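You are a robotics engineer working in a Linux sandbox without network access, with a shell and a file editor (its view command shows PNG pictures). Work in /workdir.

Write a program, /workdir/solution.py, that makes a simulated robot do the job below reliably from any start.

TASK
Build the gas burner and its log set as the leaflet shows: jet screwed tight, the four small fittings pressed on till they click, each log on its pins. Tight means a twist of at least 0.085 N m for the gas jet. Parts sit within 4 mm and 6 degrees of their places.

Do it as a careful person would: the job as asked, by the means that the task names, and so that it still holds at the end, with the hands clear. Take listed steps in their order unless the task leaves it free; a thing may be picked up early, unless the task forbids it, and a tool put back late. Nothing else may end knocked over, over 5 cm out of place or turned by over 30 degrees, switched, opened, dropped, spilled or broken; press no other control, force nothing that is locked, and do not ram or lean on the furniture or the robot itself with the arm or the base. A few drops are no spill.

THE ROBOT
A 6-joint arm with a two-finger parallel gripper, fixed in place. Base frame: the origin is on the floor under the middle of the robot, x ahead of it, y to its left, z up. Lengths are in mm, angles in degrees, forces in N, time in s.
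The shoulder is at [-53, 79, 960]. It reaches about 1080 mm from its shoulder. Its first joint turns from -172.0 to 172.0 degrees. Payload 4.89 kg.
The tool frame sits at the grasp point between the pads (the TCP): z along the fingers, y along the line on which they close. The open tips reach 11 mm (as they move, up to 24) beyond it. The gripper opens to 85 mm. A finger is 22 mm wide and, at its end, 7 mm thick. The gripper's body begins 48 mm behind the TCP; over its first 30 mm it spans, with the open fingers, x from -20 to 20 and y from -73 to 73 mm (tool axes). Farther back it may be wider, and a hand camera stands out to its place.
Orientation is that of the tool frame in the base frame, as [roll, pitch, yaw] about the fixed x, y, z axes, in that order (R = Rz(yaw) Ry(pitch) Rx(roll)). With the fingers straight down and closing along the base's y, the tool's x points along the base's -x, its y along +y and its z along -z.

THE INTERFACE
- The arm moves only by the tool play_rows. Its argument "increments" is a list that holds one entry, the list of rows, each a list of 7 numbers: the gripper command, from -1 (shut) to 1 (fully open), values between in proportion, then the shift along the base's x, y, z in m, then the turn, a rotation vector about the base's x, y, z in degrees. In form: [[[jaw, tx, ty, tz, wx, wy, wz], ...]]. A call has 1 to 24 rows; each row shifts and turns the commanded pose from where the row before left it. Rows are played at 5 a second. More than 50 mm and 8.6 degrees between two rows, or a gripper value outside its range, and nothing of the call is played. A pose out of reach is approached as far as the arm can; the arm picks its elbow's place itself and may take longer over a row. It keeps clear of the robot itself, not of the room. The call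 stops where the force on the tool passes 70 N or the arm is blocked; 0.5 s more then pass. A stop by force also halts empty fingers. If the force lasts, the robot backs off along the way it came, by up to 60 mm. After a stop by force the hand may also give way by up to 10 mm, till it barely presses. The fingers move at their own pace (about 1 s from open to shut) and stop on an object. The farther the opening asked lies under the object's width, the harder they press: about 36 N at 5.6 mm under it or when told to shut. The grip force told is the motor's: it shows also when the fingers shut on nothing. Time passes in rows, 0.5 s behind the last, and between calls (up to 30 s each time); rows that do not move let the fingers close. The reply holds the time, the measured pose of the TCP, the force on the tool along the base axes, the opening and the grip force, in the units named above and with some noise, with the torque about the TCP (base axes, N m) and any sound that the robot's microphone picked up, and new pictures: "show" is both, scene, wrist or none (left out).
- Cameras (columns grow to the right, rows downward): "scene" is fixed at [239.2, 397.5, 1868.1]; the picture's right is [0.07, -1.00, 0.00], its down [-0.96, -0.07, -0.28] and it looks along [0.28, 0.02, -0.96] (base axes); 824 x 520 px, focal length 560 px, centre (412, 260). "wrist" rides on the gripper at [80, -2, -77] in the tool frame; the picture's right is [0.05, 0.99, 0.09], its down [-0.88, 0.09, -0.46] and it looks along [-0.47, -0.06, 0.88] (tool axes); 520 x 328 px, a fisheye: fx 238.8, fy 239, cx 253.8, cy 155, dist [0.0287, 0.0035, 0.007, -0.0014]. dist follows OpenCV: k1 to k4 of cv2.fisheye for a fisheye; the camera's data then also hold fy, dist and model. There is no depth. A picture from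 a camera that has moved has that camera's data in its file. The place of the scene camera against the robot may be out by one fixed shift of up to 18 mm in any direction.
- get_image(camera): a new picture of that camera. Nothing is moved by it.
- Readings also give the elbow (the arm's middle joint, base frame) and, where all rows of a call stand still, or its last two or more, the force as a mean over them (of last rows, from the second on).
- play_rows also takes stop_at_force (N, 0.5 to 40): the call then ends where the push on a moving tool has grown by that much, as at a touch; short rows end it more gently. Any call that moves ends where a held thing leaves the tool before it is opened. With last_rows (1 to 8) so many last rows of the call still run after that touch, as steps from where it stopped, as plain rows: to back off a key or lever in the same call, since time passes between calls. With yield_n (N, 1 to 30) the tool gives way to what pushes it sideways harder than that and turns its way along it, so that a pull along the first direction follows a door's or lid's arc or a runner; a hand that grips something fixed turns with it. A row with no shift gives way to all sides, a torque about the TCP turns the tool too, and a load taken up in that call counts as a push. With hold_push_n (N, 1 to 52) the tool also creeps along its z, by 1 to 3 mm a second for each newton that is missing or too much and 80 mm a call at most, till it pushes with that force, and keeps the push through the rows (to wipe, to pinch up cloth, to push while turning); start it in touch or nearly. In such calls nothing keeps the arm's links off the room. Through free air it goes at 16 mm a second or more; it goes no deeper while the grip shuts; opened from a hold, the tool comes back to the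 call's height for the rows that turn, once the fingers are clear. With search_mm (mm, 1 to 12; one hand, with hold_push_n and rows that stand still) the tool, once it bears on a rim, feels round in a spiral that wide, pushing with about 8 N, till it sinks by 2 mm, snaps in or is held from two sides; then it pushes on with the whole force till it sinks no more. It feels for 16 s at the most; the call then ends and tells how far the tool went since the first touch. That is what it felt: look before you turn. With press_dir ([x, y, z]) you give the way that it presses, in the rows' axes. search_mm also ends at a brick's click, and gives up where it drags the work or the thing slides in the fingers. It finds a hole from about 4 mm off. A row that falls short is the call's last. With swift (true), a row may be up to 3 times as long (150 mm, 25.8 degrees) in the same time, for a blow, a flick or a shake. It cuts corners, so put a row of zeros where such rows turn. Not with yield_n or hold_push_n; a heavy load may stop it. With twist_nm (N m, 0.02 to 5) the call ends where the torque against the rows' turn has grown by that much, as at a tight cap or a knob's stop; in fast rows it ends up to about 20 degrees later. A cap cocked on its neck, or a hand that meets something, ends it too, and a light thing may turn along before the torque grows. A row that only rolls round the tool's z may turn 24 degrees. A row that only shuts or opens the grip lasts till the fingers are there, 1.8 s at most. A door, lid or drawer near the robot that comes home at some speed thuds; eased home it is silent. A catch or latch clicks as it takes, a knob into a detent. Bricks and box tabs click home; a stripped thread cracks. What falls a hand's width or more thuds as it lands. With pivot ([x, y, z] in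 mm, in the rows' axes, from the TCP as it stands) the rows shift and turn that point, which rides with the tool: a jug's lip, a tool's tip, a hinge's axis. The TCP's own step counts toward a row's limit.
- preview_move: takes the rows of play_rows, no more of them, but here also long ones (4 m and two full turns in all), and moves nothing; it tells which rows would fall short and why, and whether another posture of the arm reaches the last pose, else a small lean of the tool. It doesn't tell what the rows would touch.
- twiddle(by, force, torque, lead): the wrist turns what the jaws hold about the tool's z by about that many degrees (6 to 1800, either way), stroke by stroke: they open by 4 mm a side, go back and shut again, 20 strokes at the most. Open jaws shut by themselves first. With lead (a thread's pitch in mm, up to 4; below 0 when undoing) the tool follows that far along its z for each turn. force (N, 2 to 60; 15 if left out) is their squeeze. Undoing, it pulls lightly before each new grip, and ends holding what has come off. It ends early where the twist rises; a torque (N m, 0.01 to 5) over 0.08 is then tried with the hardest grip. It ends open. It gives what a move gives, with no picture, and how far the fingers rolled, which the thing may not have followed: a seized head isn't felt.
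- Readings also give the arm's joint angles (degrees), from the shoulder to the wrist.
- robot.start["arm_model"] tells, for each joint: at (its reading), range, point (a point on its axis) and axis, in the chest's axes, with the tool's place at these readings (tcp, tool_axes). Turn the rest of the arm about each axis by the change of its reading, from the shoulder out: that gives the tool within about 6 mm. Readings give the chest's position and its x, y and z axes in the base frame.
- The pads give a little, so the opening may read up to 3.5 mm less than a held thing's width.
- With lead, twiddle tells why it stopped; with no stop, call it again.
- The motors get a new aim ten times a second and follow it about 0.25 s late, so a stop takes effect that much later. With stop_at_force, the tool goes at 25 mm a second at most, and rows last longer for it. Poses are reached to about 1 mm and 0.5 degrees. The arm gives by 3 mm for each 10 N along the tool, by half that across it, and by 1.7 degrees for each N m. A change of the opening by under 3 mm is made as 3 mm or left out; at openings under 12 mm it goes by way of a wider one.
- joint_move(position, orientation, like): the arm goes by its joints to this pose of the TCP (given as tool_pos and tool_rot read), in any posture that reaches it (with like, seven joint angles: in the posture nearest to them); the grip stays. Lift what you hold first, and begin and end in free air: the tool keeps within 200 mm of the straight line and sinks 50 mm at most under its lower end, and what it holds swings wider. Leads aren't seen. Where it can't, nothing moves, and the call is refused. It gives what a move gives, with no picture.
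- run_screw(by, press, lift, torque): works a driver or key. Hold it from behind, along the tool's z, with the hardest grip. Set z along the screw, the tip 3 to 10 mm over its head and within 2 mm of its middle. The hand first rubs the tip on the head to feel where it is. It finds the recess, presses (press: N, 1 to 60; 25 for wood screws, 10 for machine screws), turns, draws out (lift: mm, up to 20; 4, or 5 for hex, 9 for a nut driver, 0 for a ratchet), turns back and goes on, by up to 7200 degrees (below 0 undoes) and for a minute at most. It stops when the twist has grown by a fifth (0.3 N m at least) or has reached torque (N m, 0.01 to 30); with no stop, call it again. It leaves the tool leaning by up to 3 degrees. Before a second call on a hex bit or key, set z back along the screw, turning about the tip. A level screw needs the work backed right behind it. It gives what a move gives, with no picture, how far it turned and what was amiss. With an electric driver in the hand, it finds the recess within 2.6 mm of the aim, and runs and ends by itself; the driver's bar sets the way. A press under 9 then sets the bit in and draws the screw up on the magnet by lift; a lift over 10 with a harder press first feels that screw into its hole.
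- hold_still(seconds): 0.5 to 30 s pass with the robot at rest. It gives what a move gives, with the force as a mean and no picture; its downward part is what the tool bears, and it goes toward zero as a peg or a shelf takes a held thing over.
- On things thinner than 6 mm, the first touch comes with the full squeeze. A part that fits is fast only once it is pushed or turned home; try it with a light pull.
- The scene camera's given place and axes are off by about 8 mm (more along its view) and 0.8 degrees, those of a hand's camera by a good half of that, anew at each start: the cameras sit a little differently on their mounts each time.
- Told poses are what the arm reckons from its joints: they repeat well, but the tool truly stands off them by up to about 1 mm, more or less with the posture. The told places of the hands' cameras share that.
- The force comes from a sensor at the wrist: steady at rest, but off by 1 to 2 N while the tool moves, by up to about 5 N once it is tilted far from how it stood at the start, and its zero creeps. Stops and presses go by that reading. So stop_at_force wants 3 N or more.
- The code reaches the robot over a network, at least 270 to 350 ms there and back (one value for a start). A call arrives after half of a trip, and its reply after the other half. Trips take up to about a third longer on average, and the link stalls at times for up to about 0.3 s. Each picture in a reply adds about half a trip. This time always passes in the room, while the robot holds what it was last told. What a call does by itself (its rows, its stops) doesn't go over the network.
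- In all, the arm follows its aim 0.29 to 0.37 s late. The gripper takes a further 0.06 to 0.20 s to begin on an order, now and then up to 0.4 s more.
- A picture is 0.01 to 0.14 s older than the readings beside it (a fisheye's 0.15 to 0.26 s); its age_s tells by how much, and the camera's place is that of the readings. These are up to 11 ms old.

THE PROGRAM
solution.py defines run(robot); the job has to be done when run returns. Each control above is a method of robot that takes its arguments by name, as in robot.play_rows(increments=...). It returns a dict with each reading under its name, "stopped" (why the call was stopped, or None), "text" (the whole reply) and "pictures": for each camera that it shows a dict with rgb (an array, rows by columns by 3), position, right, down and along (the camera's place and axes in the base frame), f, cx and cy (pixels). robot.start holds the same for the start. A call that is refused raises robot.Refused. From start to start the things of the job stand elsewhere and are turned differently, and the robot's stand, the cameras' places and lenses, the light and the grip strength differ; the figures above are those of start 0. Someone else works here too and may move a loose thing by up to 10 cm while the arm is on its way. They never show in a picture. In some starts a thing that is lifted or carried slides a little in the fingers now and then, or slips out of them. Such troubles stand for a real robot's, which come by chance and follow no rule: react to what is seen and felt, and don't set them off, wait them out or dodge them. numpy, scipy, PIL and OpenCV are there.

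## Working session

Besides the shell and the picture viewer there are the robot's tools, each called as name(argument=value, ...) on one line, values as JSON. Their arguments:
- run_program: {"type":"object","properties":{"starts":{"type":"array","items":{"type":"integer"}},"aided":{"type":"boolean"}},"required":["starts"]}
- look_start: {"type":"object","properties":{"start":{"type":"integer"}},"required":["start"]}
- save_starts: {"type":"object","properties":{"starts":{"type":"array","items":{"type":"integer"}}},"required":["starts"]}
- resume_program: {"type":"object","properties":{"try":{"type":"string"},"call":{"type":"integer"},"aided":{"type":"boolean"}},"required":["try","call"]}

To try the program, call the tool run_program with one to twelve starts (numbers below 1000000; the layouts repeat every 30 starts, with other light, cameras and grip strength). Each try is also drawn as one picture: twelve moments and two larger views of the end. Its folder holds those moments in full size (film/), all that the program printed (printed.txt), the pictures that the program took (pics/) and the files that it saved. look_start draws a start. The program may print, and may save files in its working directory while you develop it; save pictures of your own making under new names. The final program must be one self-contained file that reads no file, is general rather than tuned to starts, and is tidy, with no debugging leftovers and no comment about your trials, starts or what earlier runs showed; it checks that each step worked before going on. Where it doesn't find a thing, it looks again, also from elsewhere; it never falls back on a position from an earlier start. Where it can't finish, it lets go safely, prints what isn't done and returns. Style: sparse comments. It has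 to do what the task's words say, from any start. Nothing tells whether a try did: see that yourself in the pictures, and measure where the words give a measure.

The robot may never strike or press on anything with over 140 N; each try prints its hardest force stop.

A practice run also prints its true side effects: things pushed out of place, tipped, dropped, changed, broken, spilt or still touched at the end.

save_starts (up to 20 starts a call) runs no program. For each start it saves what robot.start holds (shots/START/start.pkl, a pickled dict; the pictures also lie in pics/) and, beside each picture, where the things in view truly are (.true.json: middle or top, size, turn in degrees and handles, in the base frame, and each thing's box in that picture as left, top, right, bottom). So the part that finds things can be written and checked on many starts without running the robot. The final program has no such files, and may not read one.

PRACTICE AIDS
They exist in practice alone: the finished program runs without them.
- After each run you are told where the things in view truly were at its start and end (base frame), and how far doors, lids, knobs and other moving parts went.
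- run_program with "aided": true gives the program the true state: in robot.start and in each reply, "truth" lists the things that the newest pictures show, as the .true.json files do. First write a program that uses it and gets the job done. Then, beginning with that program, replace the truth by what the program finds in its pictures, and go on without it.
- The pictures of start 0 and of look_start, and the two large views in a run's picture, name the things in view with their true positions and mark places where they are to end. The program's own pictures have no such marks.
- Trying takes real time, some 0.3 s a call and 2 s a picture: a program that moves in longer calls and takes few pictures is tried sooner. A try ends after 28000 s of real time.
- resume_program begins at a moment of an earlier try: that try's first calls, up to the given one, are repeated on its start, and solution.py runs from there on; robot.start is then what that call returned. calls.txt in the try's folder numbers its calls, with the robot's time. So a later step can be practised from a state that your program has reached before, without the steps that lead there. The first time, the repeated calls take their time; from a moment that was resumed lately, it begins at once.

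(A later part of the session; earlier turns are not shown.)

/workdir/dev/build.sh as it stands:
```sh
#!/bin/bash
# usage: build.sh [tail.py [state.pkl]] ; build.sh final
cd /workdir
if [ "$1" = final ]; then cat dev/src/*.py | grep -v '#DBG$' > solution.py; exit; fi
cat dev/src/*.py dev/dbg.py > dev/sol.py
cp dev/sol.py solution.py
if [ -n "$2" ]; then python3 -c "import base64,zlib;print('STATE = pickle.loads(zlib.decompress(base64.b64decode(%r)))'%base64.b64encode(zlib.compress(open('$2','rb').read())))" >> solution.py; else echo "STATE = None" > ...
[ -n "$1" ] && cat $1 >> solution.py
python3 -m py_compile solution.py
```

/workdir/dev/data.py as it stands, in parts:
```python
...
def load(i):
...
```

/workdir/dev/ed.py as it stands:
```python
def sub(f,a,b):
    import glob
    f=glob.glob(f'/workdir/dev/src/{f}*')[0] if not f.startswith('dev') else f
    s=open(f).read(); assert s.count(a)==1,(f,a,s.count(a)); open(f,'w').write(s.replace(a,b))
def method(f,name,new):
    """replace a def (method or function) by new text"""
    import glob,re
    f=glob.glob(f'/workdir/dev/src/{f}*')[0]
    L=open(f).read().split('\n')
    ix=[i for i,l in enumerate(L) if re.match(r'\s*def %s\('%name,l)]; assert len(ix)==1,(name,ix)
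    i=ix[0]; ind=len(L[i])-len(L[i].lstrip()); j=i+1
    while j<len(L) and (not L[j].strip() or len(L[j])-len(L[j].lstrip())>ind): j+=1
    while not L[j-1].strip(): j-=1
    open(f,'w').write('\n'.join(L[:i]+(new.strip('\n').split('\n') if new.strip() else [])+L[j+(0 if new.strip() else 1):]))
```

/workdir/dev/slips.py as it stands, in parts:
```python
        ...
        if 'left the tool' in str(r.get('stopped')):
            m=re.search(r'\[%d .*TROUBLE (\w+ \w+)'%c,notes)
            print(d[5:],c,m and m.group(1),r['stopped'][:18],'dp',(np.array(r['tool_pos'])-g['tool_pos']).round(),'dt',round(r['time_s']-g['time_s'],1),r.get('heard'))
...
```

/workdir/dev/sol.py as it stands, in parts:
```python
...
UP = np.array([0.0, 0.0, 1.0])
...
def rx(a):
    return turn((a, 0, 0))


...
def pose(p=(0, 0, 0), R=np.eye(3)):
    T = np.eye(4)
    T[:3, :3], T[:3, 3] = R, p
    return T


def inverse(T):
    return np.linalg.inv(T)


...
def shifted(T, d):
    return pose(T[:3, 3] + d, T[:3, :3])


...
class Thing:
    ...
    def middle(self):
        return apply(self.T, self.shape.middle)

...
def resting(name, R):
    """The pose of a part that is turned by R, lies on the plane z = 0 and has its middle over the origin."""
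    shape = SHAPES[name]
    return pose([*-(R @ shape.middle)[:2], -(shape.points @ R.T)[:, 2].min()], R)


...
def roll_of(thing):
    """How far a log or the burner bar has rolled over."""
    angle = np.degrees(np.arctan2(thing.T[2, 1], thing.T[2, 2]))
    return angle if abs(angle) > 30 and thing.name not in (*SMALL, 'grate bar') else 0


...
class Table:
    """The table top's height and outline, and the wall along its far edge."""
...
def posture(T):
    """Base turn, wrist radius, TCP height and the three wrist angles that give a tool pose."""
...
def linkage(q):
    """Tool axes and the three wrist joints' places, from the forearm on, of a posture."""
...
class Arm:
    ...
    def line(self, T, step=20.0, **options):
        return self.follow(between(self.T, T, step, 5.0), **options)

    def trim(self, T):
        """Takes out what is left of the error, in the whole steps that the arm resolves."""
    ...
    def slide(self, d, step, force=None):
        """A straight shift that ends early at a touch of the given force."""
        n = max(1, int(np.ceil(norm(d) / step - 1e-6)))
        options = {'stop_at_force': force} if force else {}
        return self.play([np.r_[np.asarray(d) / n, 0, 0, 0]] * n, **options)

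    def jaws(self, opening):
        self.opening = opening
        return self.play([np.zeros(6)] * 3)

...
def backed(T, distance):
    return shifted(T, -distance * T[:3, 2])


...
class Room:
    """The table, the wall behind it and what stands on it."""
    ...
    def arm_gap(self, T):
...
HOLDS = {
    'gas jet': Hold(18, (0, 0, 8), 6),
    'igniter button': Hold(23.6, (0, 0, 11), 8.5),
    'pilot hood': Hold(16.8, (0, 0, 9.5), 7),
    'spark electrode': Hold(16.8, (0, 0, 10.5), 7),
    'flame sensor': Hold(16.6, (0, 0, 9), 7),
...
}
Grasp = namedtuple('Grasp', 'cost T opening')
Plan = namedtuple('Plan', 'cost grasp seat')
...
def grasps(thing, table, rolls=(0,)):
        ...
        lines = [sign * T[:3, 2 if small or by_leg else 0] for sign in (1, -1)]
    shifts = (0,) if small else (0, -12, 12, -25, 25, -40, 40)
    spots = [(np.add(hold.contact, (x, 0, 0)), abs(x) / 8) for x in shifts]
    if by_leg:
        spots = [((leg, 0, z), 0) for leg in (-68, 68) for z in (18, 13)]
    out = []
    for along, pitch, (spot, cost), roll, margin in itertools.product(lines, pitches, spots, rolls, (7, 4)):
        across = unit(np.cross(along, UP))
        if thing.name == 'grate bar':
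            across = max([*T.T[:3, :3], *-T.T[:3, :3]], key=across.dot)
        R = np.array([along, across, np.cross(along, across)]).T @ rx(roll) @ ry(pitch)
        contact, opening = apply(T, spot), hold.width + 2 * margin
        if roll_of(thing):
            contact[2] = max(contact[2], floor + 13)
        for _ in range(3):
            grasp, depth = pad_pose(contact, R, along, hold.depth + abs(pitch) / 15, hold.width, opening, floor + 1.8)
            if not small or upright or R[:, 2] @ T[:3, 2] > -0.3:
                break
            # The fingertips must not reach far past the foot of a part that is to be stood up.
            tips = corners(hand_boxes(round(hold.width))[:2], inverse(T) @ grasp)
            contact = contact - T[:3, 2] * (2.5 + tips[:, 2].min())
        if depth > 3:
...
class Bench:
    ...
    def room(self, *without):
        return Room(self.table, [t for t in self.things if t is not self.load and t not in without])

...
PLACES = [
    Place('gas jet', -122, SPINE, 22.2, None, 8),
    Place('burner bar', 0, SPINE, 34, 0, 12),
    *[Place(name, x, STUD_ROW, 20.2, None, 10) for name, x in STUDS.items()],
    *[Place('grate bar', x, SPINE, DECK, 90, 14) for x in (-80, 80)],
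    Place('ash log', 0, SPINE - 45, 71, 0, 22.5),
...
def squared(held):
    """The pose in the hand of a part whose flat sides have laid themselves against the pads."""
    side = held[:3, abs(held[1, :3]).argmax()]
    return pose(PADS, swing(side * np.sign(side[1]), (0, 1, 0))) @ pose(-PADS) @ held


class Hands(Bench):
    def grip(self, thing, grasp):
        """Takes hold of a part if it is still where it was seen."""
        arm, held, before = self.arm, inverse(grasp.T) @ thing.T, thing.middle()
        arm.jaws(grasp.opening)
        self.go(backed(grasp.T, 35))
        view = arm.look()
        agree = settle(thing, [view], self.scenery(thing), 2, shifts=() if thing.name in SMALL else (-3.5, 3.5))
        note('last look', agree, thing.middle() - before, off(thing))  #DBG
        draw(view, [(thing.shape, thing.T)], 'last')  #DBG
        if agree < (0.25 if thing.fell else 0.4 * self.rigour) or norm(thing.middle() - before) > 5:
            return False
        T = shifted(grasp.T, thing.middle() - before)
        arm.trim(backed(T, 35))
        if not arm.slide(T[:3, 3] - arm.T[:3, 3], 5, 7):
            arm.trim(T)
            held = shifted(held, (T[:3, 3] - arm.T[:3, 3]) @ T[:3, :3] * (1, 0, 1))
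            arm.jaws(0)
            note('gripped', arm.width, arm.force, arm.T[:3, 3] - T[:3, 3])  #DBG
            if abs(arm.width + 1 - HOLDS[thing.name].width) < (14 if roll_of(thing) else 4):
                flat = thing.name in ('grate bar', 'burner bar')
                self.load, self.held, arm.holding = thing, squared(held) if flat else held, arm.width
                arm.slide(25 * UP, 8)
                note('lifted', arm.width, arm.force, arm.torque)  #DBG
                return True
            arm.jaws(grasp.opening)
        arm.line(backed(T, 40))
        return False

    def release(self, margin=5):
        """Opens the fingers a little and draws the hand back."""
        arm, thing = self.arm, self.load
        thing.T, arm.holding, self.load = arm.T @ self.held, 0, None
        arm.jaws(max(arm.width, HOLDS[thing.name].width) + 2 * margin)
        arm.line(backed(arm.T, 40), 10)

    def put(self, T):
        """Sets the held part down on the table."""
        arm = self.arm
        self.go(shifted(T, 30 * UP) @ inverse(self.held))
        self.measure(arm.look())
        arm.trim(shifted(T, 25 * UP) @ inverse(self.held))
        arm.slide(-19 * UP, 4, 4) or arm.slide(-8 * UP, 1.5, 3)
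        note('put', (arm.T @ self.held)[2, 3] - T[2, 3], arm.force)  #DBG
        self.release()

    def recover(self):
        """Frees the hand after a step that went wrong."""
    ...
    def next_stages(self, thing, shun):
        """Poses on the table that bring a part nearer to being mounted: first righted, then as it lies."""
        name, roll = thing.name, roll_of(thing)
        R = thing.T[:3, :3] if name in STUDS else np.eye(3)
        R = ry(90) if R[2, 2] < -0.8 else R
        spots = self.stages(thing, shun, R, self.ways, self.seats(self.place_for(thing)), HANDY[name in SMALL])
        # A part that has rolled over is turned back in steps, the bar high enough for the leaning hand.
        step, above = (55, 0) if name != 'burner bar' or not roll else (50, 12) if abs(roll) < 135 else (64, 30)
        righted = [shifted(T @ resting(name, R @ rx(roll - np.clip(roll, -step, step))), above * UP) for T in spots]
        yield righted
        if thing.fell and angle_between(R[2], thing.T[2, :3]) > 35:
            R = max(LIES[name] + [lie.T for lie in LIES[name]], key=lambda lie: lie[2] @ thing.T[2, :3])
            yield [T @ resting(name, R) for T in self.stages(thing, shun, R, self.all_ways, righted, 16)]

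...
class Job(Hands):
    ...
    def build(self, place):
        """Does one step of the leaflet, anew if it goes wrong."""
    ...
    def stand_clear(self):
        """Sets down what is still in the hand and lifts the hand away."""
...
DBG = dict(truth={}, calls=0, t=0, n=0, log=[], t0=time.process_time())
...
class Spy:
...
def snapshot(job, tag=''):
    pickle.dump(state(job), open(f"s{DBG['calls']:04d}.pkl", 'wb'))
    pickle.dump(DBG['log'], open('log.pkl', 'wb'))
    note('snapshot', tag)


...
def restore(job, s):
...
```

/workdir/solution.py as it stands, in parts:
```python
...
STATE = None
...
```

```bash
cd /workdir; cat dev/src/05_arm.py
```

```text
# ---------------------------------------------------------------- the arm

SHOULDER = np.array([60.0, 0.0, 960.0])
SIDE_STEP, WRIST_LINK, TOOL_LENGTH = 134.0, 100.0, 242.0
STRETCH, FOLD = 814.0, 230.0
# Postures of which the arm has fallen short.
BARRED = []


def posture(T):
    """Base turn, wrist radius, TCP height and the three wrist angles that give a tool pose."""
    wrist = T[:3, 3] - TOOL_LENGTH * T[:3, 2] - SHOULDER
    base = bearing(wrist) - np.degrees(np.arcsin(min(1, SIDE_STEP / norm(wrist[:2]))))
    out, left = heading(base), heading(base + 90)
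    link = unit(np.cross(T[:3, 2], left))
    spin = np.degrees(np.arctan2(T[:3, 1] @ link, -T[:3, 0] @ link))
    return np.array([base, (wrist - WRIST_LINK * link) @ out, T[2, 3],
                     np.degrees(np.arctan2(link[2], link @ out)), angle_between(T[:3, 2], left), spin])


def linkage(q):
    """Tool axes and the three wrist joints' places, from the forearm on, of a posture."""
    base, radius, height, lift, sway, spin = q
    R = rz(base) @ ry(-lift) @ rx(90 - sway) @ ry(180) @ rz(spin)
    link = rz(base) @ ry(-lift)[:, 0]
    first = SHOULDER + radius * heading(base)
    first[2] = height - TOOL_LENGTH * R[2, 2] - WRIST_LINK * link[2]
    second = first + SIDE_STEP * heading(base + 90)
    return R, np.array([first, second, second + WRIST_LINK * link])


def tool_pose(q):
    """The tool pose of a posture, drawn in as far as the arm's length asks."""
    rise = linkage(q)[1][0, 2] - SHOULDER[2]
    R, joints = linkage([q[0], min(q[1], np.sqrt(max(STRETCH ** 2 - rise ** 2, 0))), *q[2:]])
    return pose(joints[2] + TOOL_LENGTH * R[:, 2], R)


def reachable(T):
    q = posture(T)
    base, radius, _, lift, sway, spin = q
    return FOLD < norm(linkage(q)[1][0] - SHOULDER) <= STRETCH + 0.01 and radius > max(150, 3 * abs(base) - 30) \
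        and -108 < base < 120 and abs(lift) < 75 and 20 < sway < 160 and abs(spin) < 171 \
        and all(norm((q - other) / (15, 40, 80, 25, 30, 90)) > 1 for other in BARRED)


def between(A, B, step=45.0, angle=8.0):
    """Poses along the straight way from A to B."""
    d, w = B[:3, 3] - A[:3, 3], turn_vector(B[:3, :3] @ A[:3, :3].T)
    n = max(1, int(np.ceil(max(norm(d) / step, norm(w) / angle))))
    return [pose(A[:3, 3] + d * k / n, turn(w * k / n) @ A[:3, :3]) for k in range(1, n + 1)]


def sweep(a, b):
    """Poses along the even change from one posture to another."""
    change = abs(b - a) * (14, 1, 1, 6, 6, 5.5)
    n = max(1, int(np.ceil(norm(change) / 38)))
    return [tool_pose(a + (b - a) * k / n) for k in range(1, n + 1)]


class Arm:
    def __init__(self, robot):
        self.robot, self.opening, self.mount = robot, 85.0, np.eye(4)
        self.heard, self.holding = '', 0
        BARRED.clear()
        self.read(robot.start)
        picture = robot.start['pictures'].get('wrist') or robot.get_image(camera='wrist')['pictures']['wrist']
        self.camera = inverse(self.T) @ View(picture).told

    def read(self, reply):
        self.T = pose(reply['tool_pos'], Rotation.from_euler('xyz', reply['tool_rot'], degrees=True).as_matrix())
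        self.force, self.torque = np.array(reply['ft_force']), np.array(reply['ft_torque'])
        self.width = reply['width']
        self.heard += str(reply.get('heard', ''))
        if self.holding and (self.width < self.holding - 5 or 'left the tool' in str(reply['stopped'])):
            self.holding = 0
            raise Trouble('the part slipped out of the fingers')
        return reply['stopped']

    def play(self, steps, **options):
        """Plays steps of shift and turn; returns why the arm stopped early, if it did."""
        jaw = float(np.clip(self.opening / 42.5 - 1, -1, 1))
        rows = [[jaw, *(float(v) / 1000 for v in s[:3]), *(float(v) for v in s[3:])] for s in steps]
        options.setdefault('show', 'none')
        for k in range(0, len(rows), 24):
            stop = self.read(self.robot.play_rows(increments=[rows[k:k + 24]], **options))
            if stop:
                return stop
        return None

    def follow(self, poses, **options):
        steps, last = [], self.T
        for target in poses:
            for T in between(last, target, 48.0, 8.4):
                steps.append([*(T[:3, 3] - last[:3, 3]), *turn_vector(T[:3, :3] @ last[:3, :3].T)])
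                last = T
        return self.play(steps + [np.zeros(6)], **options)

    def line(self, T, step=20.0, **options):
        return self.follow(between(self.T, T, step, 5.0), **options)

    def trim(self, T):
        """Takes out what is left of the error, in the whole steps that the arm resolves."""
        for _ in range(3):
            d, w = T[:3, 3] - self.T[:3, 3], turn_vector(T[:3, :3] @ self.T[:3, :3].T)
            step = np.r_[np.round(d) * (abs(d) > 0.62), np.round(2 * w) / 2 * (abs(w) > 0.3)]
            if not step.any():
                return
            n = int(max(norm(d) / 10, norm(w) / 3)) + 1
            self.play([step / n] * n + [np.zeros(6)])

    def slide(self, d, step, force=None):
        """A straight shift that ends early at a touch of the given force."""
        n = max(1, int(np.ceil(norm(d) / step - 1e-6)))
        options = {'stop_at_force': force} if force else {}
        return self.play([np.r_[np.asarray(d) / n, 0, 0, 0]] * n, **options)

    def jaws(self, opening):
        self.opening = opening
        return self.play([np.zeros(6)] * 3)

    def look(self):
        picture = self.robot.get_image(camera='wrist')['pictures']['wrist']
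        return View(picture, self.T, self.width).again(self.mount)

    def aimed(self, target, distance, R):
        """The tool pose with axes R whose camera looks at the target."""
        return pose(target - R @ (self.camera[:3, 3] + distance * self.camera[:3, 2]), R)


def backed(T, distance):
    return shifted(T, -distance * T[:3, 2])


def raised(T, height):
    return tool_pose(posture(shifted(T, height * UP)))


def hand_axes(side, pitch=0.0):
    """Fingers down with the camera toward the given bearing, then swung toward that side."""
    return rz(side) @ rx(180) @ ry(pitch)


# ---------------------------------------------------------------- clearance

def box_gap(boxes, points):
    """Least signed distance of the points from any of the boxes."""
    d = abs(points[:, None] - boxes.mean(1)) - (boxes[:, 1] - boxes[:, 0]) / 2
    return (norm(np.maximum(d, 0), axis=2) + np.minimum(d.max(2), 0)).min()


CORNERS = np.array(list(itertools.product((0, 1), repeat=3)))


def corners(boxes, T):
    return apply(T, boxes[:, CORNERS, (0, 1, 2)].reshape(-1, 3))


class Room:
    """The table, the wall behind it and what stands on it."""

    FAR = 30.0

    def __init__(self, table, things):
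        self.table, self.things = table, things

    def bounds_gap(self, points, floor=True):
        gap = self.table.wall[1] - (points @ self.table.wall[0]).max()
        return min(gap, points[:, 2].min() - self.table.height) if floor else gap

    def gap(self, boxes, T, floor=True):
        points, back = corners(boxes, T), inverse(T)
        gap = min(self.FAR, self.bounds_gap(points, floor))
        for thing in self.things:
            if gap < 0:
                break
            if box_gap(boxes, apply(back, thing.middle())[None]) - thing.shape.radius > gap:
                continue
            skin = apply(back @ thing.T, thing.shape.skin())
            skin = skin[((skin > boxes[:, 0].min(0) - gap) & (skin < boxes[:, 1].max(0) + gap)).all(1)]
            if len(skin):
                gap = min(gap, box_gap(boxes, skin))
            if gap < 4 and thing.shape.holds(apply(inverse(thing.T), points)).any():
                gap = min(gap, -1)
        return gap

    def arm_gap(self, T):
        first, second, third = linkage(posture(T))[1]
        inward = unit(SHOULDER - first)
        balls = np.array([first, second, third, (first + second) / 2, (second + third) / 2,
                          first + 90 * inward, first + 180 * inward])
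        gap = min(self.FAR, self.bounds_gap(balls) - 65)
        for thing in self.things:
            if norm(balls - thing.middle(), axis=1).min() - thing.shape.radius - 65 < gap:
                skin = apply(thing.T, thing.shape.skin()[::3])
                gap = min(gap, norm(skin[:, None] - balls, axis=2).min() - 65)
        return gap

    def finger_gap(self, T, width):
        return self.gap(hand_boxes(round(width))[:4], T, floor=False)

    def body_gap(self, T, width):
        return min(self.gap(hand_boxes(round(width))[4:], T), self.arm_gap(T))

    def hand_gap(self, T, width):
        return min(self.gap(hand_boxes(round(width)), T), self.arm_gap(T))
```

```bash
cd /workdir; cat > dev/t_c1.py <<'E'
import sys,pickle,glob; sys.path.insert(0,'dev')
from sol import *
log=pickle.load(open('runs/079_start489/log.pkl','rb'))
s=pickle.load(open(sorted(glob.glob('runs/079_start489/s0*.pkl'))[2],'rb'))
print(s['table']['height'], s['table']['wall'], s['table']['area'].round())
for c,name,k,r in log:
    if c in (122,124,125,126,127,157,158,159,184,185,186,187,188,209,266,299):
        T=pose(r['tool_pos'], Rotation.from_euler('xyz', r['tool_rot'], degrees=True).as_matrix())
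        print(c,posture(T).round(),linkage(posture(T))[1].round().tolist(), r.get('joint angles'), r.get('elbow'))
E
python3 dev/t_c1.py; ls runs/079_start489/film | head -20
```

```text
749.224148285696 (array([ 0.65, -0.76,  0.  ]), np.float64(1061.1701211284824)) [[ 1230.  -301.]
 [ 1220.  -286.]
 [ 1205.  -266.]
 [ 1150.  -196.]
 [  990.    -6.]
 [  935.    59.]
 [  840.   169.]
 [  805.   209.]
 [  785.   209.]
 [  765.   194.]
 [  700.   139.]
 [  -70.  -521.]
 [ -110.  -556.]
 [ -115.  -561.]
 [ -120.  -571.]
 [ -125.  -636.]
 [ -125.  -686.]
 [ -120.  -696.]
 [  -95.  -726.]
 [   55.  -901.]
 [  155. -1016.]
 [  255. -1131.]
 [  260. -1136.]
 [  270. -1141.]
 [  295. -1141.]
 [  320. -1121.]
 [  415. -1041.]
 [  515.  -956.]
 [ 1195.  -366.]
 [ 1220.  -341.]
 [ 1230.  -326.]]
00_0s.png
01_56s.png
02_144s.png
03_334s.png
04_570s.png
05_885s.png
06_1214s.png
07_1591s.png
08_1966s.png
09_2417s.png
10_2975s.png
11_3641s.pngTraceback (most recent call last):
  File "/workdir/dev/t_c1.py", line 8, in <module>
    T=pose(r['tool_pos'], Rotation.from_euler('xyz', r['tool_rot'], degrees=True).as_matrix())
           ~^^^^^^^^^^^^
KeyError: 'tool_pos'
```

View /workdir/runs/079_start489/film.png

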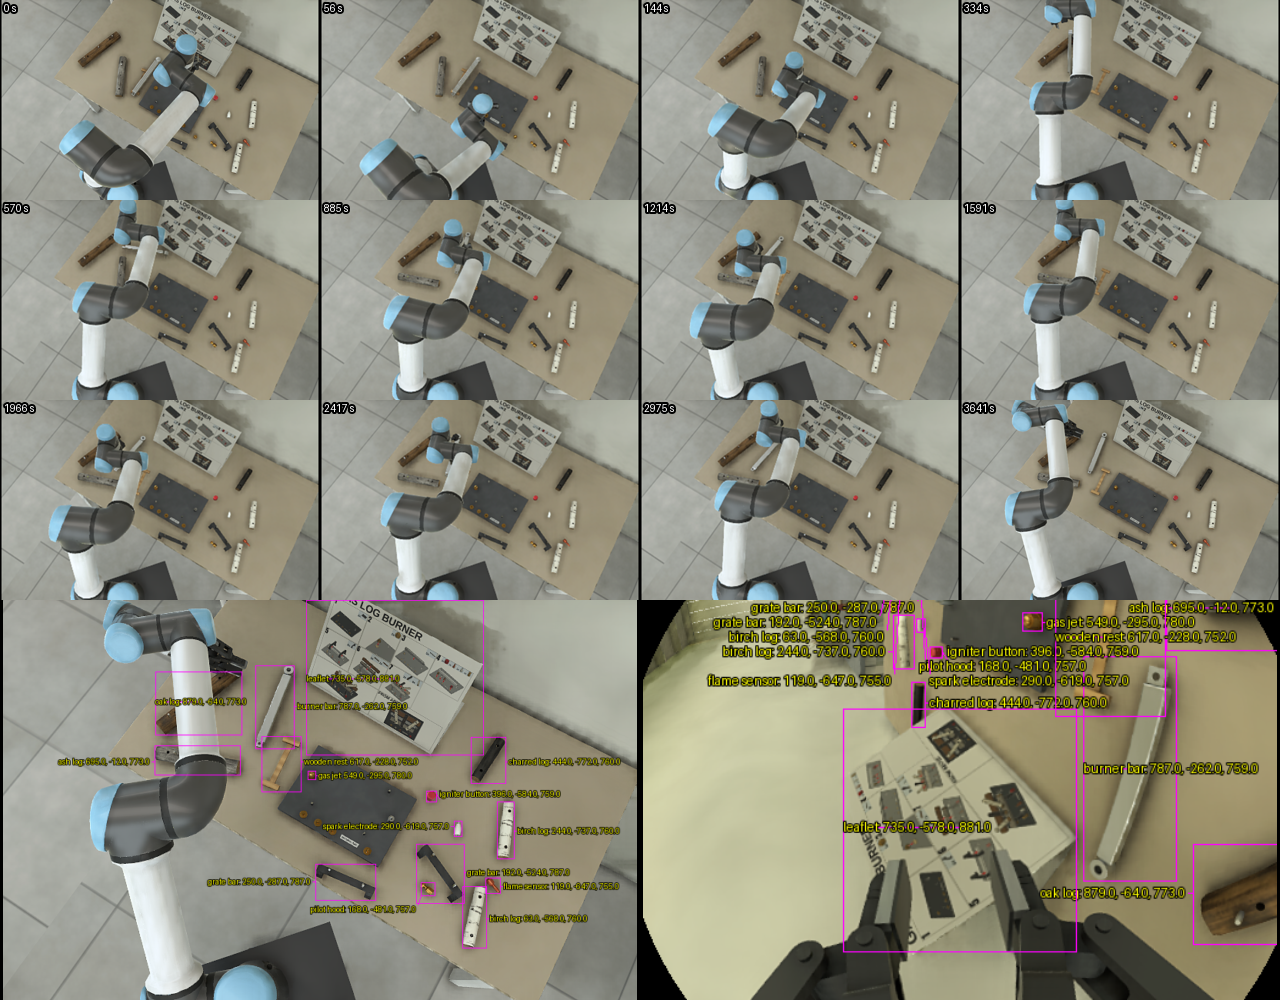

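```bash
cd /workdir; sed -i "s/^print(s\['table.*$/print([(n,T[:3,3].round(),round(bearing(T[:3,0]))) for n,T in s['things'][:2]])/; s/if c in (122/if 'tool_pos' in r and c in (122/" dev/t_c1.py; python3 dev/t_c1.py; python3 - <<'E'
import pickle
s=pickle.load(open('/workdir/shots/0/start.pkl','rb'))
print(s['arm_model'])
E
```

```text
[('burner pan', array([ 445., -361.,  749.]), -139), ('leaflet', array([ 677., -503.,  749.]), -142)]
124 [-32. 497. 816.  57.  84.  88.] [[483.0, -261.0, 864.0], [553.0, -147.0, 864.0], [600.0, -176.0, 947.0]] [-31.7, 52.1, 0.0, 103.5, 212.6, 83.9, 88.2] [349.0, -169.9, 1220.9]
125 [-32. 497. 797.  57.  84.  88.] [[483.0, -261.0, 845.0], [553.0, -147.0, 845.0], [600.0, -176.0, 928.0]] [-31.7, 54.5, 0.0, 102.9, 214.3, 83.9, 88.2] [358.0, -176.0, 1206.9]
126 [-31. 500. 809.  57.  84.  89.] [[488.0, -259.0, 854.0], [557.0, -145.0, 854.0], [603.0, -173.0, 939.0]] [-31.2, 53.5, 0.0, 102.6, 213.6, 84.2, 88.6] [356.2, -170.9, 1213.1]
127 [-31. 500. 809.  57.  84.  89.] [[488.0, -259.0, 855.0], [557.0, -145.0, 855.0], [603.0, -173.0, 939.0]] [-31.2, 53.5, 0.0, 102.6, 213.5, 84.2, 88.6] [356.2, -170.9, 1213.1]
157 [-30. 505. 823.  50.  90.  90.] [[499.0, -250.0, 903.0], [565.0, -133.0, 903.0], [621.0, -165.0, 979.0]] [-29.7, 47.8, 0.0, 103.2, 200.7, 90.1, 89.8] [337.0, -150.1, 1245.9]
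158 [-30. 505. 803.  50.  90.  90.] [[499.0, -250.0, 884.0], [565.0, -133.0, 884.0], [621.0, -165.0, 960.0]] [-29.7, 50.1, 0.0, 102.8, 202.6, 90.1, 89.8] [347.0, -155.1, 1233.0]
159 [-30. 505. 796.  50.  90.  90.] [[499.0, -250.0, 876.0], [565.0, -133.0, 876.0], [622.0, -165.0, 952.0]] [-29.7, 51.1, 0.0, 102.5, 203.3, 90.1, 89.8] [351.0, -157.9, 1226.9]
184 [-30. 492. 800.  59.  89.  89.] [[487.0, -246.0, 838.0], [554.0, -129.0, 838.0], [598.0, -155.0, 924.0]] [-29.9, 55.1, 0.0, 103.4, 217.6, 89.5, 89.0] [366.2, -167.9, 1202.9]
185 [-30. 493. 799.  60.  89.  89.] [[488.0, -244.0, 835.0], [554.0, -128.0, 835.0], [598.0, -153.0, 921.0]] [-29.8, 55.7, 0.0, 103.0, 218.2, 89.5, 89.0] [368.1, -168.0, 1200.0]
186 [-30. 492. 796.  59.  90.  89.] [[488.0, -244.0, 835.0], [554.0, -128.0, 835.0], [599.0, -154.0, 921.0]] [-29.8, 55.6, 0.0, 103.1, 217.6, 89.5, 88.8] [368.1, -168.0, 1200.0]
187 [-30. 490. 795.  59.  90.  89.] [[485.0, -243.0, 835.0], [552.0, -127.0, 835.0], [597.0, -153.0, 921.0]] [-29.8, 55.4, 0.0, 103.7, 217.7, 89.6, 88.8] [367.1, -168.0, 1201.9]
188 [-34. 782. 892. -20.  91.  -4.] [[711.0, -433.0, 1153.0], [785.0, -321.0, 1153.0], [863.0, -374.0, 1119.0]] [-33.6, 66.6, 0.0, 19.9, 66.6, 91.3, -4.0] [389.1, -210.1, 1129.0]
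209 [-30. 496. 794.  55.  90.  90.] [[491.0, -245.0, 849.0], [558.0, -129.0, 849.0], [607.0, -157.0, 931.0]] [-29.6, 53.9, 0.0, 103.2, 212.5, 90.0, 89.6] [362.2, -164.1, 1209.9]
266 [-13. 712. 803. -32. 151.  36.] [[753.0, -164.0, 956.0], [784.0, -34.0, 956.0], [867.0, -54.0, 903.0]] [-13.3, 62.3, 0.0, 58.7, 89.1, 150.8, 36.1] [427.7, -80.1, 1158.0]
299 [-45. 478. 803.  32.  29.  34.] [[400.0, -335.0, 852.0], [494.0, -240.0, 852.0], [555.0, -300.0, 904.0]] [-44.6, 52.6, 0.0, 106.5, 190.6, 29.3, 34.4] [304.8, -232.0, 1218.3]
{'at': [55.19, -5.91, 0.0, 119.38, 113.44, 90.02, 55.17], 'range': [[-170.0, 170.0], [-95.0, 112.0], [0.0, 0.0], [2.0, 164.0], [-66.0, 273.0], [-170.0, 170.0], [-175.0, 175.0]], 'point': [[60.0, 0.0, 0.0], [-53.3, 78.8, 0.0], [-53.3, 78.8, 0.0], [29.3, -31.9, 422.7], [234.5, 263.3, 266.6], [130.3, 335.8, 266.6], [187.3, 417.8, 166.6]], 'axis': [[0.0, 0.0, 1.0], [-0.821, 0.5709, 0.0], [0.0, 0.0, 0.0], [-0.821, 0.5709, 0.0], [0.821, -0.5709, 0.0], [-0.5709, -0.821, 0.0005], [-0.0001, -0.0006, -1.0]], 'slides': [False, False, False, False, False, False, False], 'tcp': [187.3, 417.8, 24.5], 'tool_axes': [[-1.0, -0.0004, 0.0001], [-0.0004, 1.0, -0.0006], [-0.0001, -0.0006, -1.0]]}
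```

```bash
cd /workdir; grep -l "forearm\|leant" runs/*/notes.txt | head; echo; grep -h "TROUBLE.*slipped out" runs/*/notes.txt | sed 's/.*TROUBLE //; s/ the part.*//' | sort | uniq -c; ls -d runs/*/notes.txt | wc -l; grep -l "TROUBLE burner bar the part slipped" runs/*/notes.txt
```

```text
runs/079_start489/notes.txt

      4 ash log
      6 birch log
      6 burner bar
      8 charred log
      9 flame sensor
      4 gas jet
     16 grate bar
      1 igniter button
      3 oak log
      8 pilot hood
      1 setup Trouble('the part slipped out of the fingers')
218
runs/035_start50/notes.txt
runs/038_start102/notes.txt
runs/049_start177/notes.txt
runs/065_start424/notes.txt
runs/066_start431/notes.txt
runs/079_start489/notes.txt
```

```bash
cd /workdir; grep -v "play_rows" runs/079_start484/notes.txt | awk -F'[][ ]' '$2>=124 && $2<=216' | grep -v snapshot | cut -c1-170 | head -40; grep -v "play_rows" runs/079_start482/notes.txt | awk -F'[][ ]' '$2>=281 && $2<=412' | grep  "spot\|TROUBLE\|fetch\|measure" | cut -c1-150 | head -40
```

```text
[124 398s cpu46] TROUBLE burner bar DROPPED on oak log
[137 433s cpu55] spot burner bar 0.76 off [-0.2  0.1 -1. ] yaw -37.0 tilt 90
[145 464s cpu62] spot burner bar 0.79 off [-0.1 -0.  -1.3] yaw -37.0 tilt 90
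[145 464s cpu62] orient -90.99 off [-0.1 -0.  -1.3] yaw -37.0 tilt 90
[145 464s cpu64] spot oak log 0.63 off [-0.1 -0.3  0. ] yaw 59.0 tilt 0
[145 464s cpu66] fetch burner bar 8 10.26 [ 67. 787. 763.   0.  90. -77.] [-75.06 714.83 754.84]
[148 480s cpu66] last look 0.91 [-3.79  2.46  0.  ] off [-3.9  2.4 -1.3] yaw -37.0 tilt 90
[153 490s cpu66] gripped 17.90 [-0.5 -0.6  0.7] [-0.36 -0.04  0.64]
[154 492s cpu66] lifted 17.90 [ 0.1  0.  -2.4] [-0.1  -0.1  -0.03]
[156 498s cpu66] measure 4 [-0.26 -1.31 -0.65] [-0.32 -0.19 -0.22] 0.80 off [-3.8  2.2 -0.6] yaw -29.0 tilt 41
[159 504s cpu66] put -1.90 [ 0.4 -0.4 -3.4]
[170 534s cpu84] spot burner bar 0.69 off [ 1.9  0.4 -2.9] yaw -31.0 tilt 90
[178 572s cpu92] spot burner bar 0.95 off [-0.6  0.1 -0.2] yaw -31.0 tilt 90
[178 572s cpu92] orient -90.91 off [-0.6  0.1 -0.2] yaw -31.0 tilt 90
[178 572s cpu94] spot ash log 1.04 off [-0.6 -0.   0. ] yaw 174.0 tilt 0
[178 572s cpu96] fetch burner bar 8 3.09 [ 86. 610. 764.   0.  90. -63.] [-21.05 755.26 754.83]
[182 596s cpu96] last look 0.86 [ 0.18 -0.14 -0.  ] off [-0.4 -0.  -0.2] yaw -31.0 tilt 90
[187 606s cpu96] gripped 17.90 [-0.5 -0.7  0.3] [-0.41 -0.19  0.56]
[188 607s cpu96] lifted 17.90 [-0.1  0.4 -2. ] [-0.12 -0.1  -0.02]
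[190 612s cpu97] measure 4 [ 0.55 -0.72 -3.62] [-0.23 -4.39 -0.66] 0.84 off [-0.2 -3.6  1.1] yaw 0.0 tilt 41
[194 620s cpu97] put -1.80 [ 0.  -0.7 -2.5]
[205 649s cpu102] spot burner bar 0.79 off [-0.1  0.7 -1.7] yaw -4.0 tilt 90
[213 675s cpu119] spot burner bar 0.68 off [ 1.4  4.1 -0.6] yaw -4.0 tilt 90
[213 675s cpu119] orient -89.47 off [ 1.4  4.1 -0.6] yaw -4.0 tilt 90
[213 675s cpu121] spot ash log 0.74 off [-0.3  0.4  0. ] yaw 174.0 tilt 0
[213 675s cpu131] TROUBLE in the way ash log
[216 715s cpu132] spot ash log 0.85 off [-0.5  0.1  0. ] yaw 174.0 tilt 0
[216 715s cpu144] TROUBLE burner bar the ash log cannot be reached
[281 680s cpu69] TROUBLE grate bar DROPPED on grate bar
[292 707s cpu76] spot grate bar 0.60 off [-0.9 -0.2 -0.5] yaw -172.0 tilt 0
[300 733s cpu83] spot grate bar 0.58 off [-0.8 -0.2 -0.6] yaw -172.0 tilt 0
[300 733s cpu85] spot grate bar 0.29 off [-0.7 -0.2 -0.5] yaw -172.0 tilt 0
[311 768s cpu86] measure 4 [ 0.17 -0.02 -0.39] [-0.1   0.25 -0.01] 0.72 off [-0.1 -1.   0.4] yaw -132.0 tilt 0
[313 770s cpu87] measure 4 [ 0.2   0.12 -0.13] [-0.07  0.02 -0.04] 0.71 off [-0.2 -0.8  0.4] yaw -132.0 tilt 0
[316 774s cpu87] measure 4 [ 0.11 -0.11 -0.18] [0.05 0.1  0.06] 0.61 off [-0.7 -0.6  0.4] yaw -132.0 tilt 0
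[325 792s cpu88] spot grate bar 0 None
[332 808s cpu91] spot grate bar 0.16 off [-2.9 -3.5 16.5] yaw -92.0 tilt 80
[346 837s cpu94] spot grate bar 0.28 off [ 1.6 -6.5 16.5] yaw -92.0 tilt 80
[360 864s cpu96] spot grate bar 0.32 off [-14.2  -0.2  16.5] yaw -92.0 tilt 80
[374 893s cpu99] spot grate bar 0.26 off [ 0.3 -8.2 16.5] yaw -92.0 tilt 80
[374 893s cpu99] TROUBLE grate bar the grate bar is not to be seen
[385 924s cpu106] spot grate bar 0.69 off [-0.3 -0.3 -0.4] yaw -92.0 tilt 80
[395 959s cpu116] spot grate bar 0.67 off [-0.4 -0.4 -0.3] yaw -92.0 tilt 80
[395 959s cpu116] spot birch log 0.99 off [-0.5 -0.1 -0.2] yaw -171.0 tilt 0
[395 959s cpu119] fetch grate bar 8 11.50 [-103.  710.  766.  -27.   87.  164.] [ 130.87 -657.73  730.71]
[404 996s cpu122] measure 100 [1.63 0.45 5.32] [-0.91 -9.78  0.3 ] 0.83 off [-0.5 -0.2  0.5] yaw 119.0 tilt 10
[411 1012s cpu123] TROUBLE grate bar no free way for the arm
```

```bash
cd /workdir; for f in runs/035_start50 runs/038_start102 runs/049_start177 runs/065_start424 runs/066_start431; do echo == $f; grep -A3 "TROUBLE burner bar the part slipped" $f/notes.txt | grep -v ">" | cut -c1-140; grep -c JUDGE $f/notes.txt; done; grep "orient\|measure" runs/079_start489/notes.txt | sed 's/.*cpu[0-9]*\] //; s/ .*tilt/ /' | tr '\n' ';' | cut -c1-1500; grep -n "def roll_of" -A8 dev/src/04_finding.py; grep -n "def resting" -A8 dev/src/04_finding.py; grep -n "^LIES" -A14 dev/src/04_finding.py
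```

```text
== runs/035_start50
[104 323s cpu28] TROUBLE burner bar the part slipped out of the fingers
[113 345s cpu30] spot burner bar 0.93 off [ 0.7  0.7 -0.1] yaw 39.0 tilt 1
[122 379s cpu32] spot burner bar 1.11 off [1.4 1.2 0.1] yaw 39.0 tilt 1
[122 379s cpu32] plan burner bar 0.05 [  54.  701.  782.   -2.   89. -164.] [ 36. 613. 812.   1.  90. -99.]
0
== runs/038_start102
[97 301s cpu29] TROUBLE burner bar the part slipped out of the fingers
[108 335s cpu31] spot burner bar 0.88 off [ 1.5  0.8 -0.4] yaw 39.0 tilt 0
[108 335s cpu31] plan burner bar 0.18 [  54.  774.  773.   -0.   90. -165.] [  34.  584.  803.    3.   89. -104.]
[112 348s cpu31] last look 0.82 [-0.69 -0.24  0.  ] off [ 0.8  0.5 -0.3] yaw 39.0 tilt 0
1
== runs/049_start177
[78 264s cpu26] TROUBLE burner bar the part slipped out of the fingers
[87 286s cpu30] spot burner bar 0.75 off [-0.  -1.2 -4.1] yaw 53.0 tilt 16
[94 308s cpu35] spot burner bar 0.80 off [-0.3 -0.9 -1.1] yaw 53.0 tilt 16
[94 308s cpu38] fetch burner bar 8 4.97 [  66.  682.  775.   14.   93. -167.] [391.25 518.62 742.04]
0
== runs/065_start424
[77 262s cpu32] TROUBLE burner bar the part slipped out of the fingers
[87 290s cpu38] spot burner bar 0.80 off [ 0.  -1.   0.1] yaw 66.0 tilt 0
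[87 290s cpu39] fetch burner bar 8 0.01 [ 64. 667. 769.   0.  90.  -1.] [244.42 522.58 733.51]
[90 302s cpu39] last look 0.92 [-0.43  0.4  -0.  ] off [-0.4 -0.6  0.1] yaw 66.0 tilt 0
1
== runs/066_start431
[119 379s cpu40] TROUBLE burner bar the part slipped out of the fingers
[128 403s cpu43] spot burner bar 1.04 off [-0.5  1.1 -0.1] yaw -60.0 tilt 1
[128 403s cpu43] plan burner bar 0.15 [  18.  685.  760.   -0.   89. -102.] [  2. 476. 796.   2.  91. -51.]
[131 411s cpu43] last look 0.82 [-0.09 -0.29  0.  ] off [-0.5  0.8 -0.1] yaw -60.0 tilt 1
1
measure  0;measure  0;orient  81;measure  33;   > play_rows stopped in row 6: the arm was blocked (forearm on something outside); the commanded pose is now the measured one {'the forearm leant on something, up to 75 N': '', 'hardest press of base, trunk or arm so far': '75 N', 'stops so far': 1} [-1.6, 1.1, -1.1] 18.00;orient  90;measure  41;orient  90;measure  32;   > play_rows stopped in row 2: the arm was blocked (forearm on something outside); the commanded pose is now the measured one {'the forearm leant on something, up to 31 N': '', 'hardest press of base, trunk or arm so far': '75 N', 'stops so far': 2} [-3.1, 0.2, 0.9] 35.10;orient  90;measure  35;orient  180;measure  0;orient  180;measure  115;orient  180;measure  115;orient  180;measure  114;orient  180;measure  116;orient  180;measure  115;orient  180;measure  115;orient  180;measure  115;orient  180;measure  116;orient  180;measure  115;orient  180;measure  115;orient  180;measure  115;orient  180;measure  115;orient  180;measure  115;orient  180;measure  114;orient  180;measure  115;orient  180;measure  116;orient  180;measure  113;orient  180;measure  115;orient  180;measure  115;orient  180;measure  114;orient  180;   > play_rows stopped in row 4: the held thing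 left the tool; the commanded pose is now the measured one {'hardest press of base, trunk or arm so far': '75 N', 'stops so far': 2} [-1.2, -0.4, 1.4] 0.00;   > play_rows stopped in row 1: the held thing left the tool; the commanded pose is now the meas
125:def roll_of(thing):
126-    """How far a log or the burner bar has rolled over."""
127-    angle = np.degrees(np.arctan2(thing.T[2, 1], thing.T[2, 2]))
128-    return angle if abs(angle) > 30 and thing.name not in (*SMALL, 'grate bar') else 0
129-
130-
131-def upper_side(thing, view):
132-    """The brightness along the middle of a long part's upper side, by the millimetre."""
133-    x, y = np.meshgrid(np.arange(-38.0, 39), np.arange(-7.0, 8))
92:def resting(name, R):
93-    """The pose of a part that is turned by R, lies on the plane z = 0 and has its middle over the origin."""
94-    shape = SHAPES[name]
95-    return pose([*-(R @ shape.middle)[:2], -(shape.points @ R.T)[:, 2].min()], R)
96-
97-
98-SQUAT = 'gas jet', 'igniter button'
99-SLENDER = 'pilot hood', 'spark electrode', 'flame sensor'
100-SMALL = SQUAT + SLENDER
105:LIES = {
106-    'gas jet': [np.eye(3), ry(90)],
107-    'igniter button': [np.eye(3), ry(90), ry(180)],
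108-    'pilot hood': [ry(89), np.eye(3)],
109-    'spark electrode': [ry(90), np.eye(3)],
110-    'flame sensor': [ry(101), np.eye(3)],
111-    'grate bar': [np.eye(3), rx(98)],
112-    'burner bar': [rx(a) for a in (0, 90, -90, 180)],
113-    'oak log': [rx(a) for a in (0, 48, 90, 126)],
114-    'ash log': [rx(a) for a in (0, 52, 90, 123)],
115-    'birch log': [rx(a) for a in (0, 52, 90, 129)],
116-    'charred log': [rx(a) for a in (0, 52, 90, 129)],
117-}
118-
119-
```

```bash
cd /workdir; cat > dev/t_c2.py <<'E'
import sys,pickle,glob,re; sys.path.insert(0,'dev')
from sol import *
out=[]
for d in sorted(glob.glob('runs/06[0-9]_*')+glob.glob('runs/07[0-9]_*')):
    try: log=pickle.load(open(d+'/log.pkl','rb'))
    except Exception: continue
    ss=[pickle.load(open(f,'rb')) for f in sorted(glob.glob(d+'/s0*.pkl'))]
    if not ss: continue
    worst=(99,)
    for c,name,k,r in log:
        if 'tool_pos' not in r or c<ss[0]['calls']: continue
        T=pose(r['tool_pos'], Rotation.from_euler('xyz', r['tool_rot'], degrees=True).as_matrix())
        s=[s for s in ss if s['calls']<=c][-1]
        t=Table.__new__(Table); t.__dict__=s['table']
        g=Room(t,[Thing(n,X) for i,(n,X) in enumerate(s['things']) if i<2 or i in s['mounted']]).arm_gap(T)
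        worst=min(worst,(round(g),c))
    out.append((worst,d))
print(len(out)); print(sorted(out)[:12])
E
python3 dev/t_c2.py
```

```text
103
[((-2, 185), 'runs/079_start489'), ((13, 675), 'runs/078_start491'), ((16, 474), 'runs/071_start451'), ((18, 527), 'runs/065_start421'), ((19, 939), 'runs/066_start431'), ((21, 196), 'runs/070_start437'), ((28, 293), 'runs/078_start489'), ((30, 28), 'runs/063_start212'), ((30, 28), 'runs/063_start215'), ((30, 28), 'runs/063_start325'), ((30, 28), 'runs/063_start330'), ((30, 28), 'runs/063_start347')]
```

```bash
cd /workdir; PYTHONPATH=dev python3 - <<'E'
from ed import *
sub('06',"""        if thing.name == 'grate bar':
            across""","""        if thing.name in BARS:
            across""")
sub('06',"""            contact[2] = max(contact[2], floor + 13)""","""            contact[2] = max(contact[2], floor + (18 if thing.name in BARS else 13))""")
sub('06',"""Grasp = namedtuple(""","""BARS = 'burner bar', 'grate bar'
Grasp = namedtuple(""")
sub('08',"""                flat = thing.name in ('grate bar', 'burner bar')
                self.load, self.held, arm.holding = thing, squared(held) if flat else held, arm.width""","""                self.load, self.held, arm.holding = thing, squared(held) if thing.name in BARS else held, arm.width""")
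sub('08',"""        # A part that has rolled over is turned back in steps, the bar high enough for the leaning hand.
        step, above = (55, 0) if name != 'burner bar' or not roll else (50, 12) if abs(roll) < 135 else (64, 30)
        righted = [shifted(T @ resting(name, R @ rx(roll - np.clip(roll, -step, step))), above * UP) for T in spots]
""","""        # A part that has rolled over is turned back in steps.
        roll, step = (90 * round(roll / 90), 44) if name in BARS else (roll, 55)
        righted = [T @ resting(name, R @ rx(roll - np.clip(roll, -step, step))) for T in spots]
""")
method('08','release','''    def release(self):
        """Opens the fingers a little and draws the hand back."""
        arm, thing = self.arm, self.load
        thing.T, arm.holding, self.load = arm.T @ self.held, 0, None
        if thing.name in BARS and roll_of(thing):
            # Drawn off level, the upper finger tips the bar onto its next face.
            arm.jaws(arm.width + 5)
            arm.slide(-40 * arm.T[:3, 2] * (1, 1, 0), 3, 20)
        else:
            arm.jaws(max(arm.width, HOLDS[thing.name].width) + 10)
        arm.line(backed(arm.T, 40), 10)
''')
sub('08',"""        arm.trim(shifted(T, 25 * UP) @ inverse(self.held))
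        arm.slide(-19""","""        short = max(0, 4 - self.room().arm_gap(T @ inverse(self.held)))
        arm.trim(shifted(T, (25 + short) * UP) @ inverse(self.held))
        arm.slide(-19""")
E
grep -n "release(" dev/src/*; cat dev/tail.py; ls runs/079_start489/k01[34]* runs/079_start489/k025* runs/079_start484/k01[34]*
```

```text
dev/src/08_hands.py:58:    def release(self):
dev/src/08_hands.py:79:        self.release()
dev/src/09_job.py:128:        self.release()
dev/src/09_job.py:184:            self.release()


def run(robot):
    job = Job.__new__(Job); job.robot = Spy(robot); job.arm = Arm(job.robot); job.doubt = 0.47; job.rigour = 1; job.tight = True
    restore(job, STATE)
    job.centre = job.pan.middle(); job.done = len(job.mounted)
    for t in job.loose(): t.fell = t.name == PLACES[job.done].name
    try:
        if job.load: job.recover()
        for place in PLACES[job.done:job.done + STATE.get('steps', 1)]:
            job.build(place)
    except Trouble as e:
        print('Stopped', e)
    job.stand_clear()
    snapshot(job)
runs/079_start484/k0137_spot4.pkl
runs/079_start484/k0145_spot2.pkl
runs/079_start484/k0145_spot4.pkl
runs/079_start489/k0137_spot4.pkl
runs/079_start489/k0145_spot4.pkl
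runs/079_start489/k0254_spot4.pkl
```

```bash
cd /workdir; cat > dev/tail5.py <<'E'


class Lim(Job):
    def locate(self, thing):
        if DBG['calls'] > STATE['calls'] + 200: raise KeyError('enough')
        return super().locate(thing)


def run(robot):
    job = Lim.__new__(Lim); job.robot = Spy(robot); job.arm = Arm(job.robot); job.doubt = 0.47; job.rigour = 1; job.tight = True
    restore(job, STATE)
    job.centre = job.pan.middle(); job.done = len(job.mounted)
    try:
        if job.load: job.recover()
        job.build(PLACES[job.done])
    except (Trouble, KeyError) as e:
        print('Stopped', e)
    job.stand_clear()
    snapshot(job)
E
dev/build.sh dev/tail5.py runs/079_start489/k0254_spot4.pkl; sed -n '253,256p' runs/079_start489/calls.txt | cut -c1-100
```

```text
253 815.0 s play_rows
254 815.4 s get_image
255 830.3 s play_rows
256 833.3 s play_rows
```

resume_program(try="079_start489", call=254, aided=true)

```text
start 489: the program ran to its end; ended at 1409 s after 212 calls; force stops 0; side effects: none; picture: runs/080_start489/film.png
truly, at the start (base frame, mm): burner bar middle [634.0, -267.0, 763.0], turned 128.0 degrees; grate bar middle [250.0, -287.0, 787.0], turned 138.0 degrees; grate bar middle [192.0, -524.0, 787.0], turned -76.0 degrees; oak log middle [879.0, -64.0, 773.0], turned -66.0 degrees; ash log middle [676.0, -134.0, 773.0], turned -22.0 degrees; birch log middle [63.0, -568.0, 760.0], turned -35.0 degrees; charred log middle [444.0, -772.0, 760.0], turned 126.0 degrees; birch log middle [244.0, -737.0, 760.0], turned -30.0 degrees; gas jet middle [232.0, -406.0, 758.0], turned -159.0 degrees; pilot hood middle [168.0, -481.0, 757.0], turned -151.0 degrees; spark electrode middle [290.0, -619.0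, 757.0], turned -32.0 degrees; flame sensor middle [119.0, -647.0, 755.0], turned 147.0 degrees; igniter button middle [396.0, -584.0, 759.0], turned -145.0 degrees; burner pan middle [445.0, -361.0, 773.0], turned -139.0 degrees; wooden rest middle [617.0, -228.0, 752.0], turned -132.0 degrees; leaflet middle [735.0, -578.0, 881.0], turned -142.0 degrees
truly, at the end (base frame, mm): burner bar middle [792.0, -286.0, 759.0], turned 61.0 degrees; grate bar middle [250.0, -287.0, 787.0], turned 138.0 degrees; grate bar middle [192.0, -524.0, 787.0], turned -76.0 degrees; oak log middle [879.0, -64.0, 773.0], turned -66.0 degrees; ash log middle [695.0, -12.0, 773.0], turned -120.0 degrees; birch log middle [63.0, -568.0, 760.0], turned -35.0 degrees; charred log middle [444.0, -772.0, 760.0], turned 126.0 degrees; birch log middle [244.0, -737.0, 760.0], turned -30.0 degrees; gas jet middle [549.0, -295.0, 780.0], turned -140.0 degrees; pilot hood middle [168.0, -481.0, 757.0], turned -151.0 degrees; spark electrode middle [290.0, -619.0, 757.0], turned -32.0 degrees; flame sensor middle [119.0, -647.0, 755.0], turned 147.0 degrees; igniter button middle [396.0, -584.0, 759.0], turned -145.0 degrees; wooden rest middle [617.0, -229.0, 752.0], turned -133.0 degrees; leaflet middle [735.0, -578.0, 881.0], turned -142.0 degrees; burner pan middle [445.0, -361.0, 773.0], turned -139.0 degrees
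burner bar: the burner bar could not be taken
Stopped 'enough'
```

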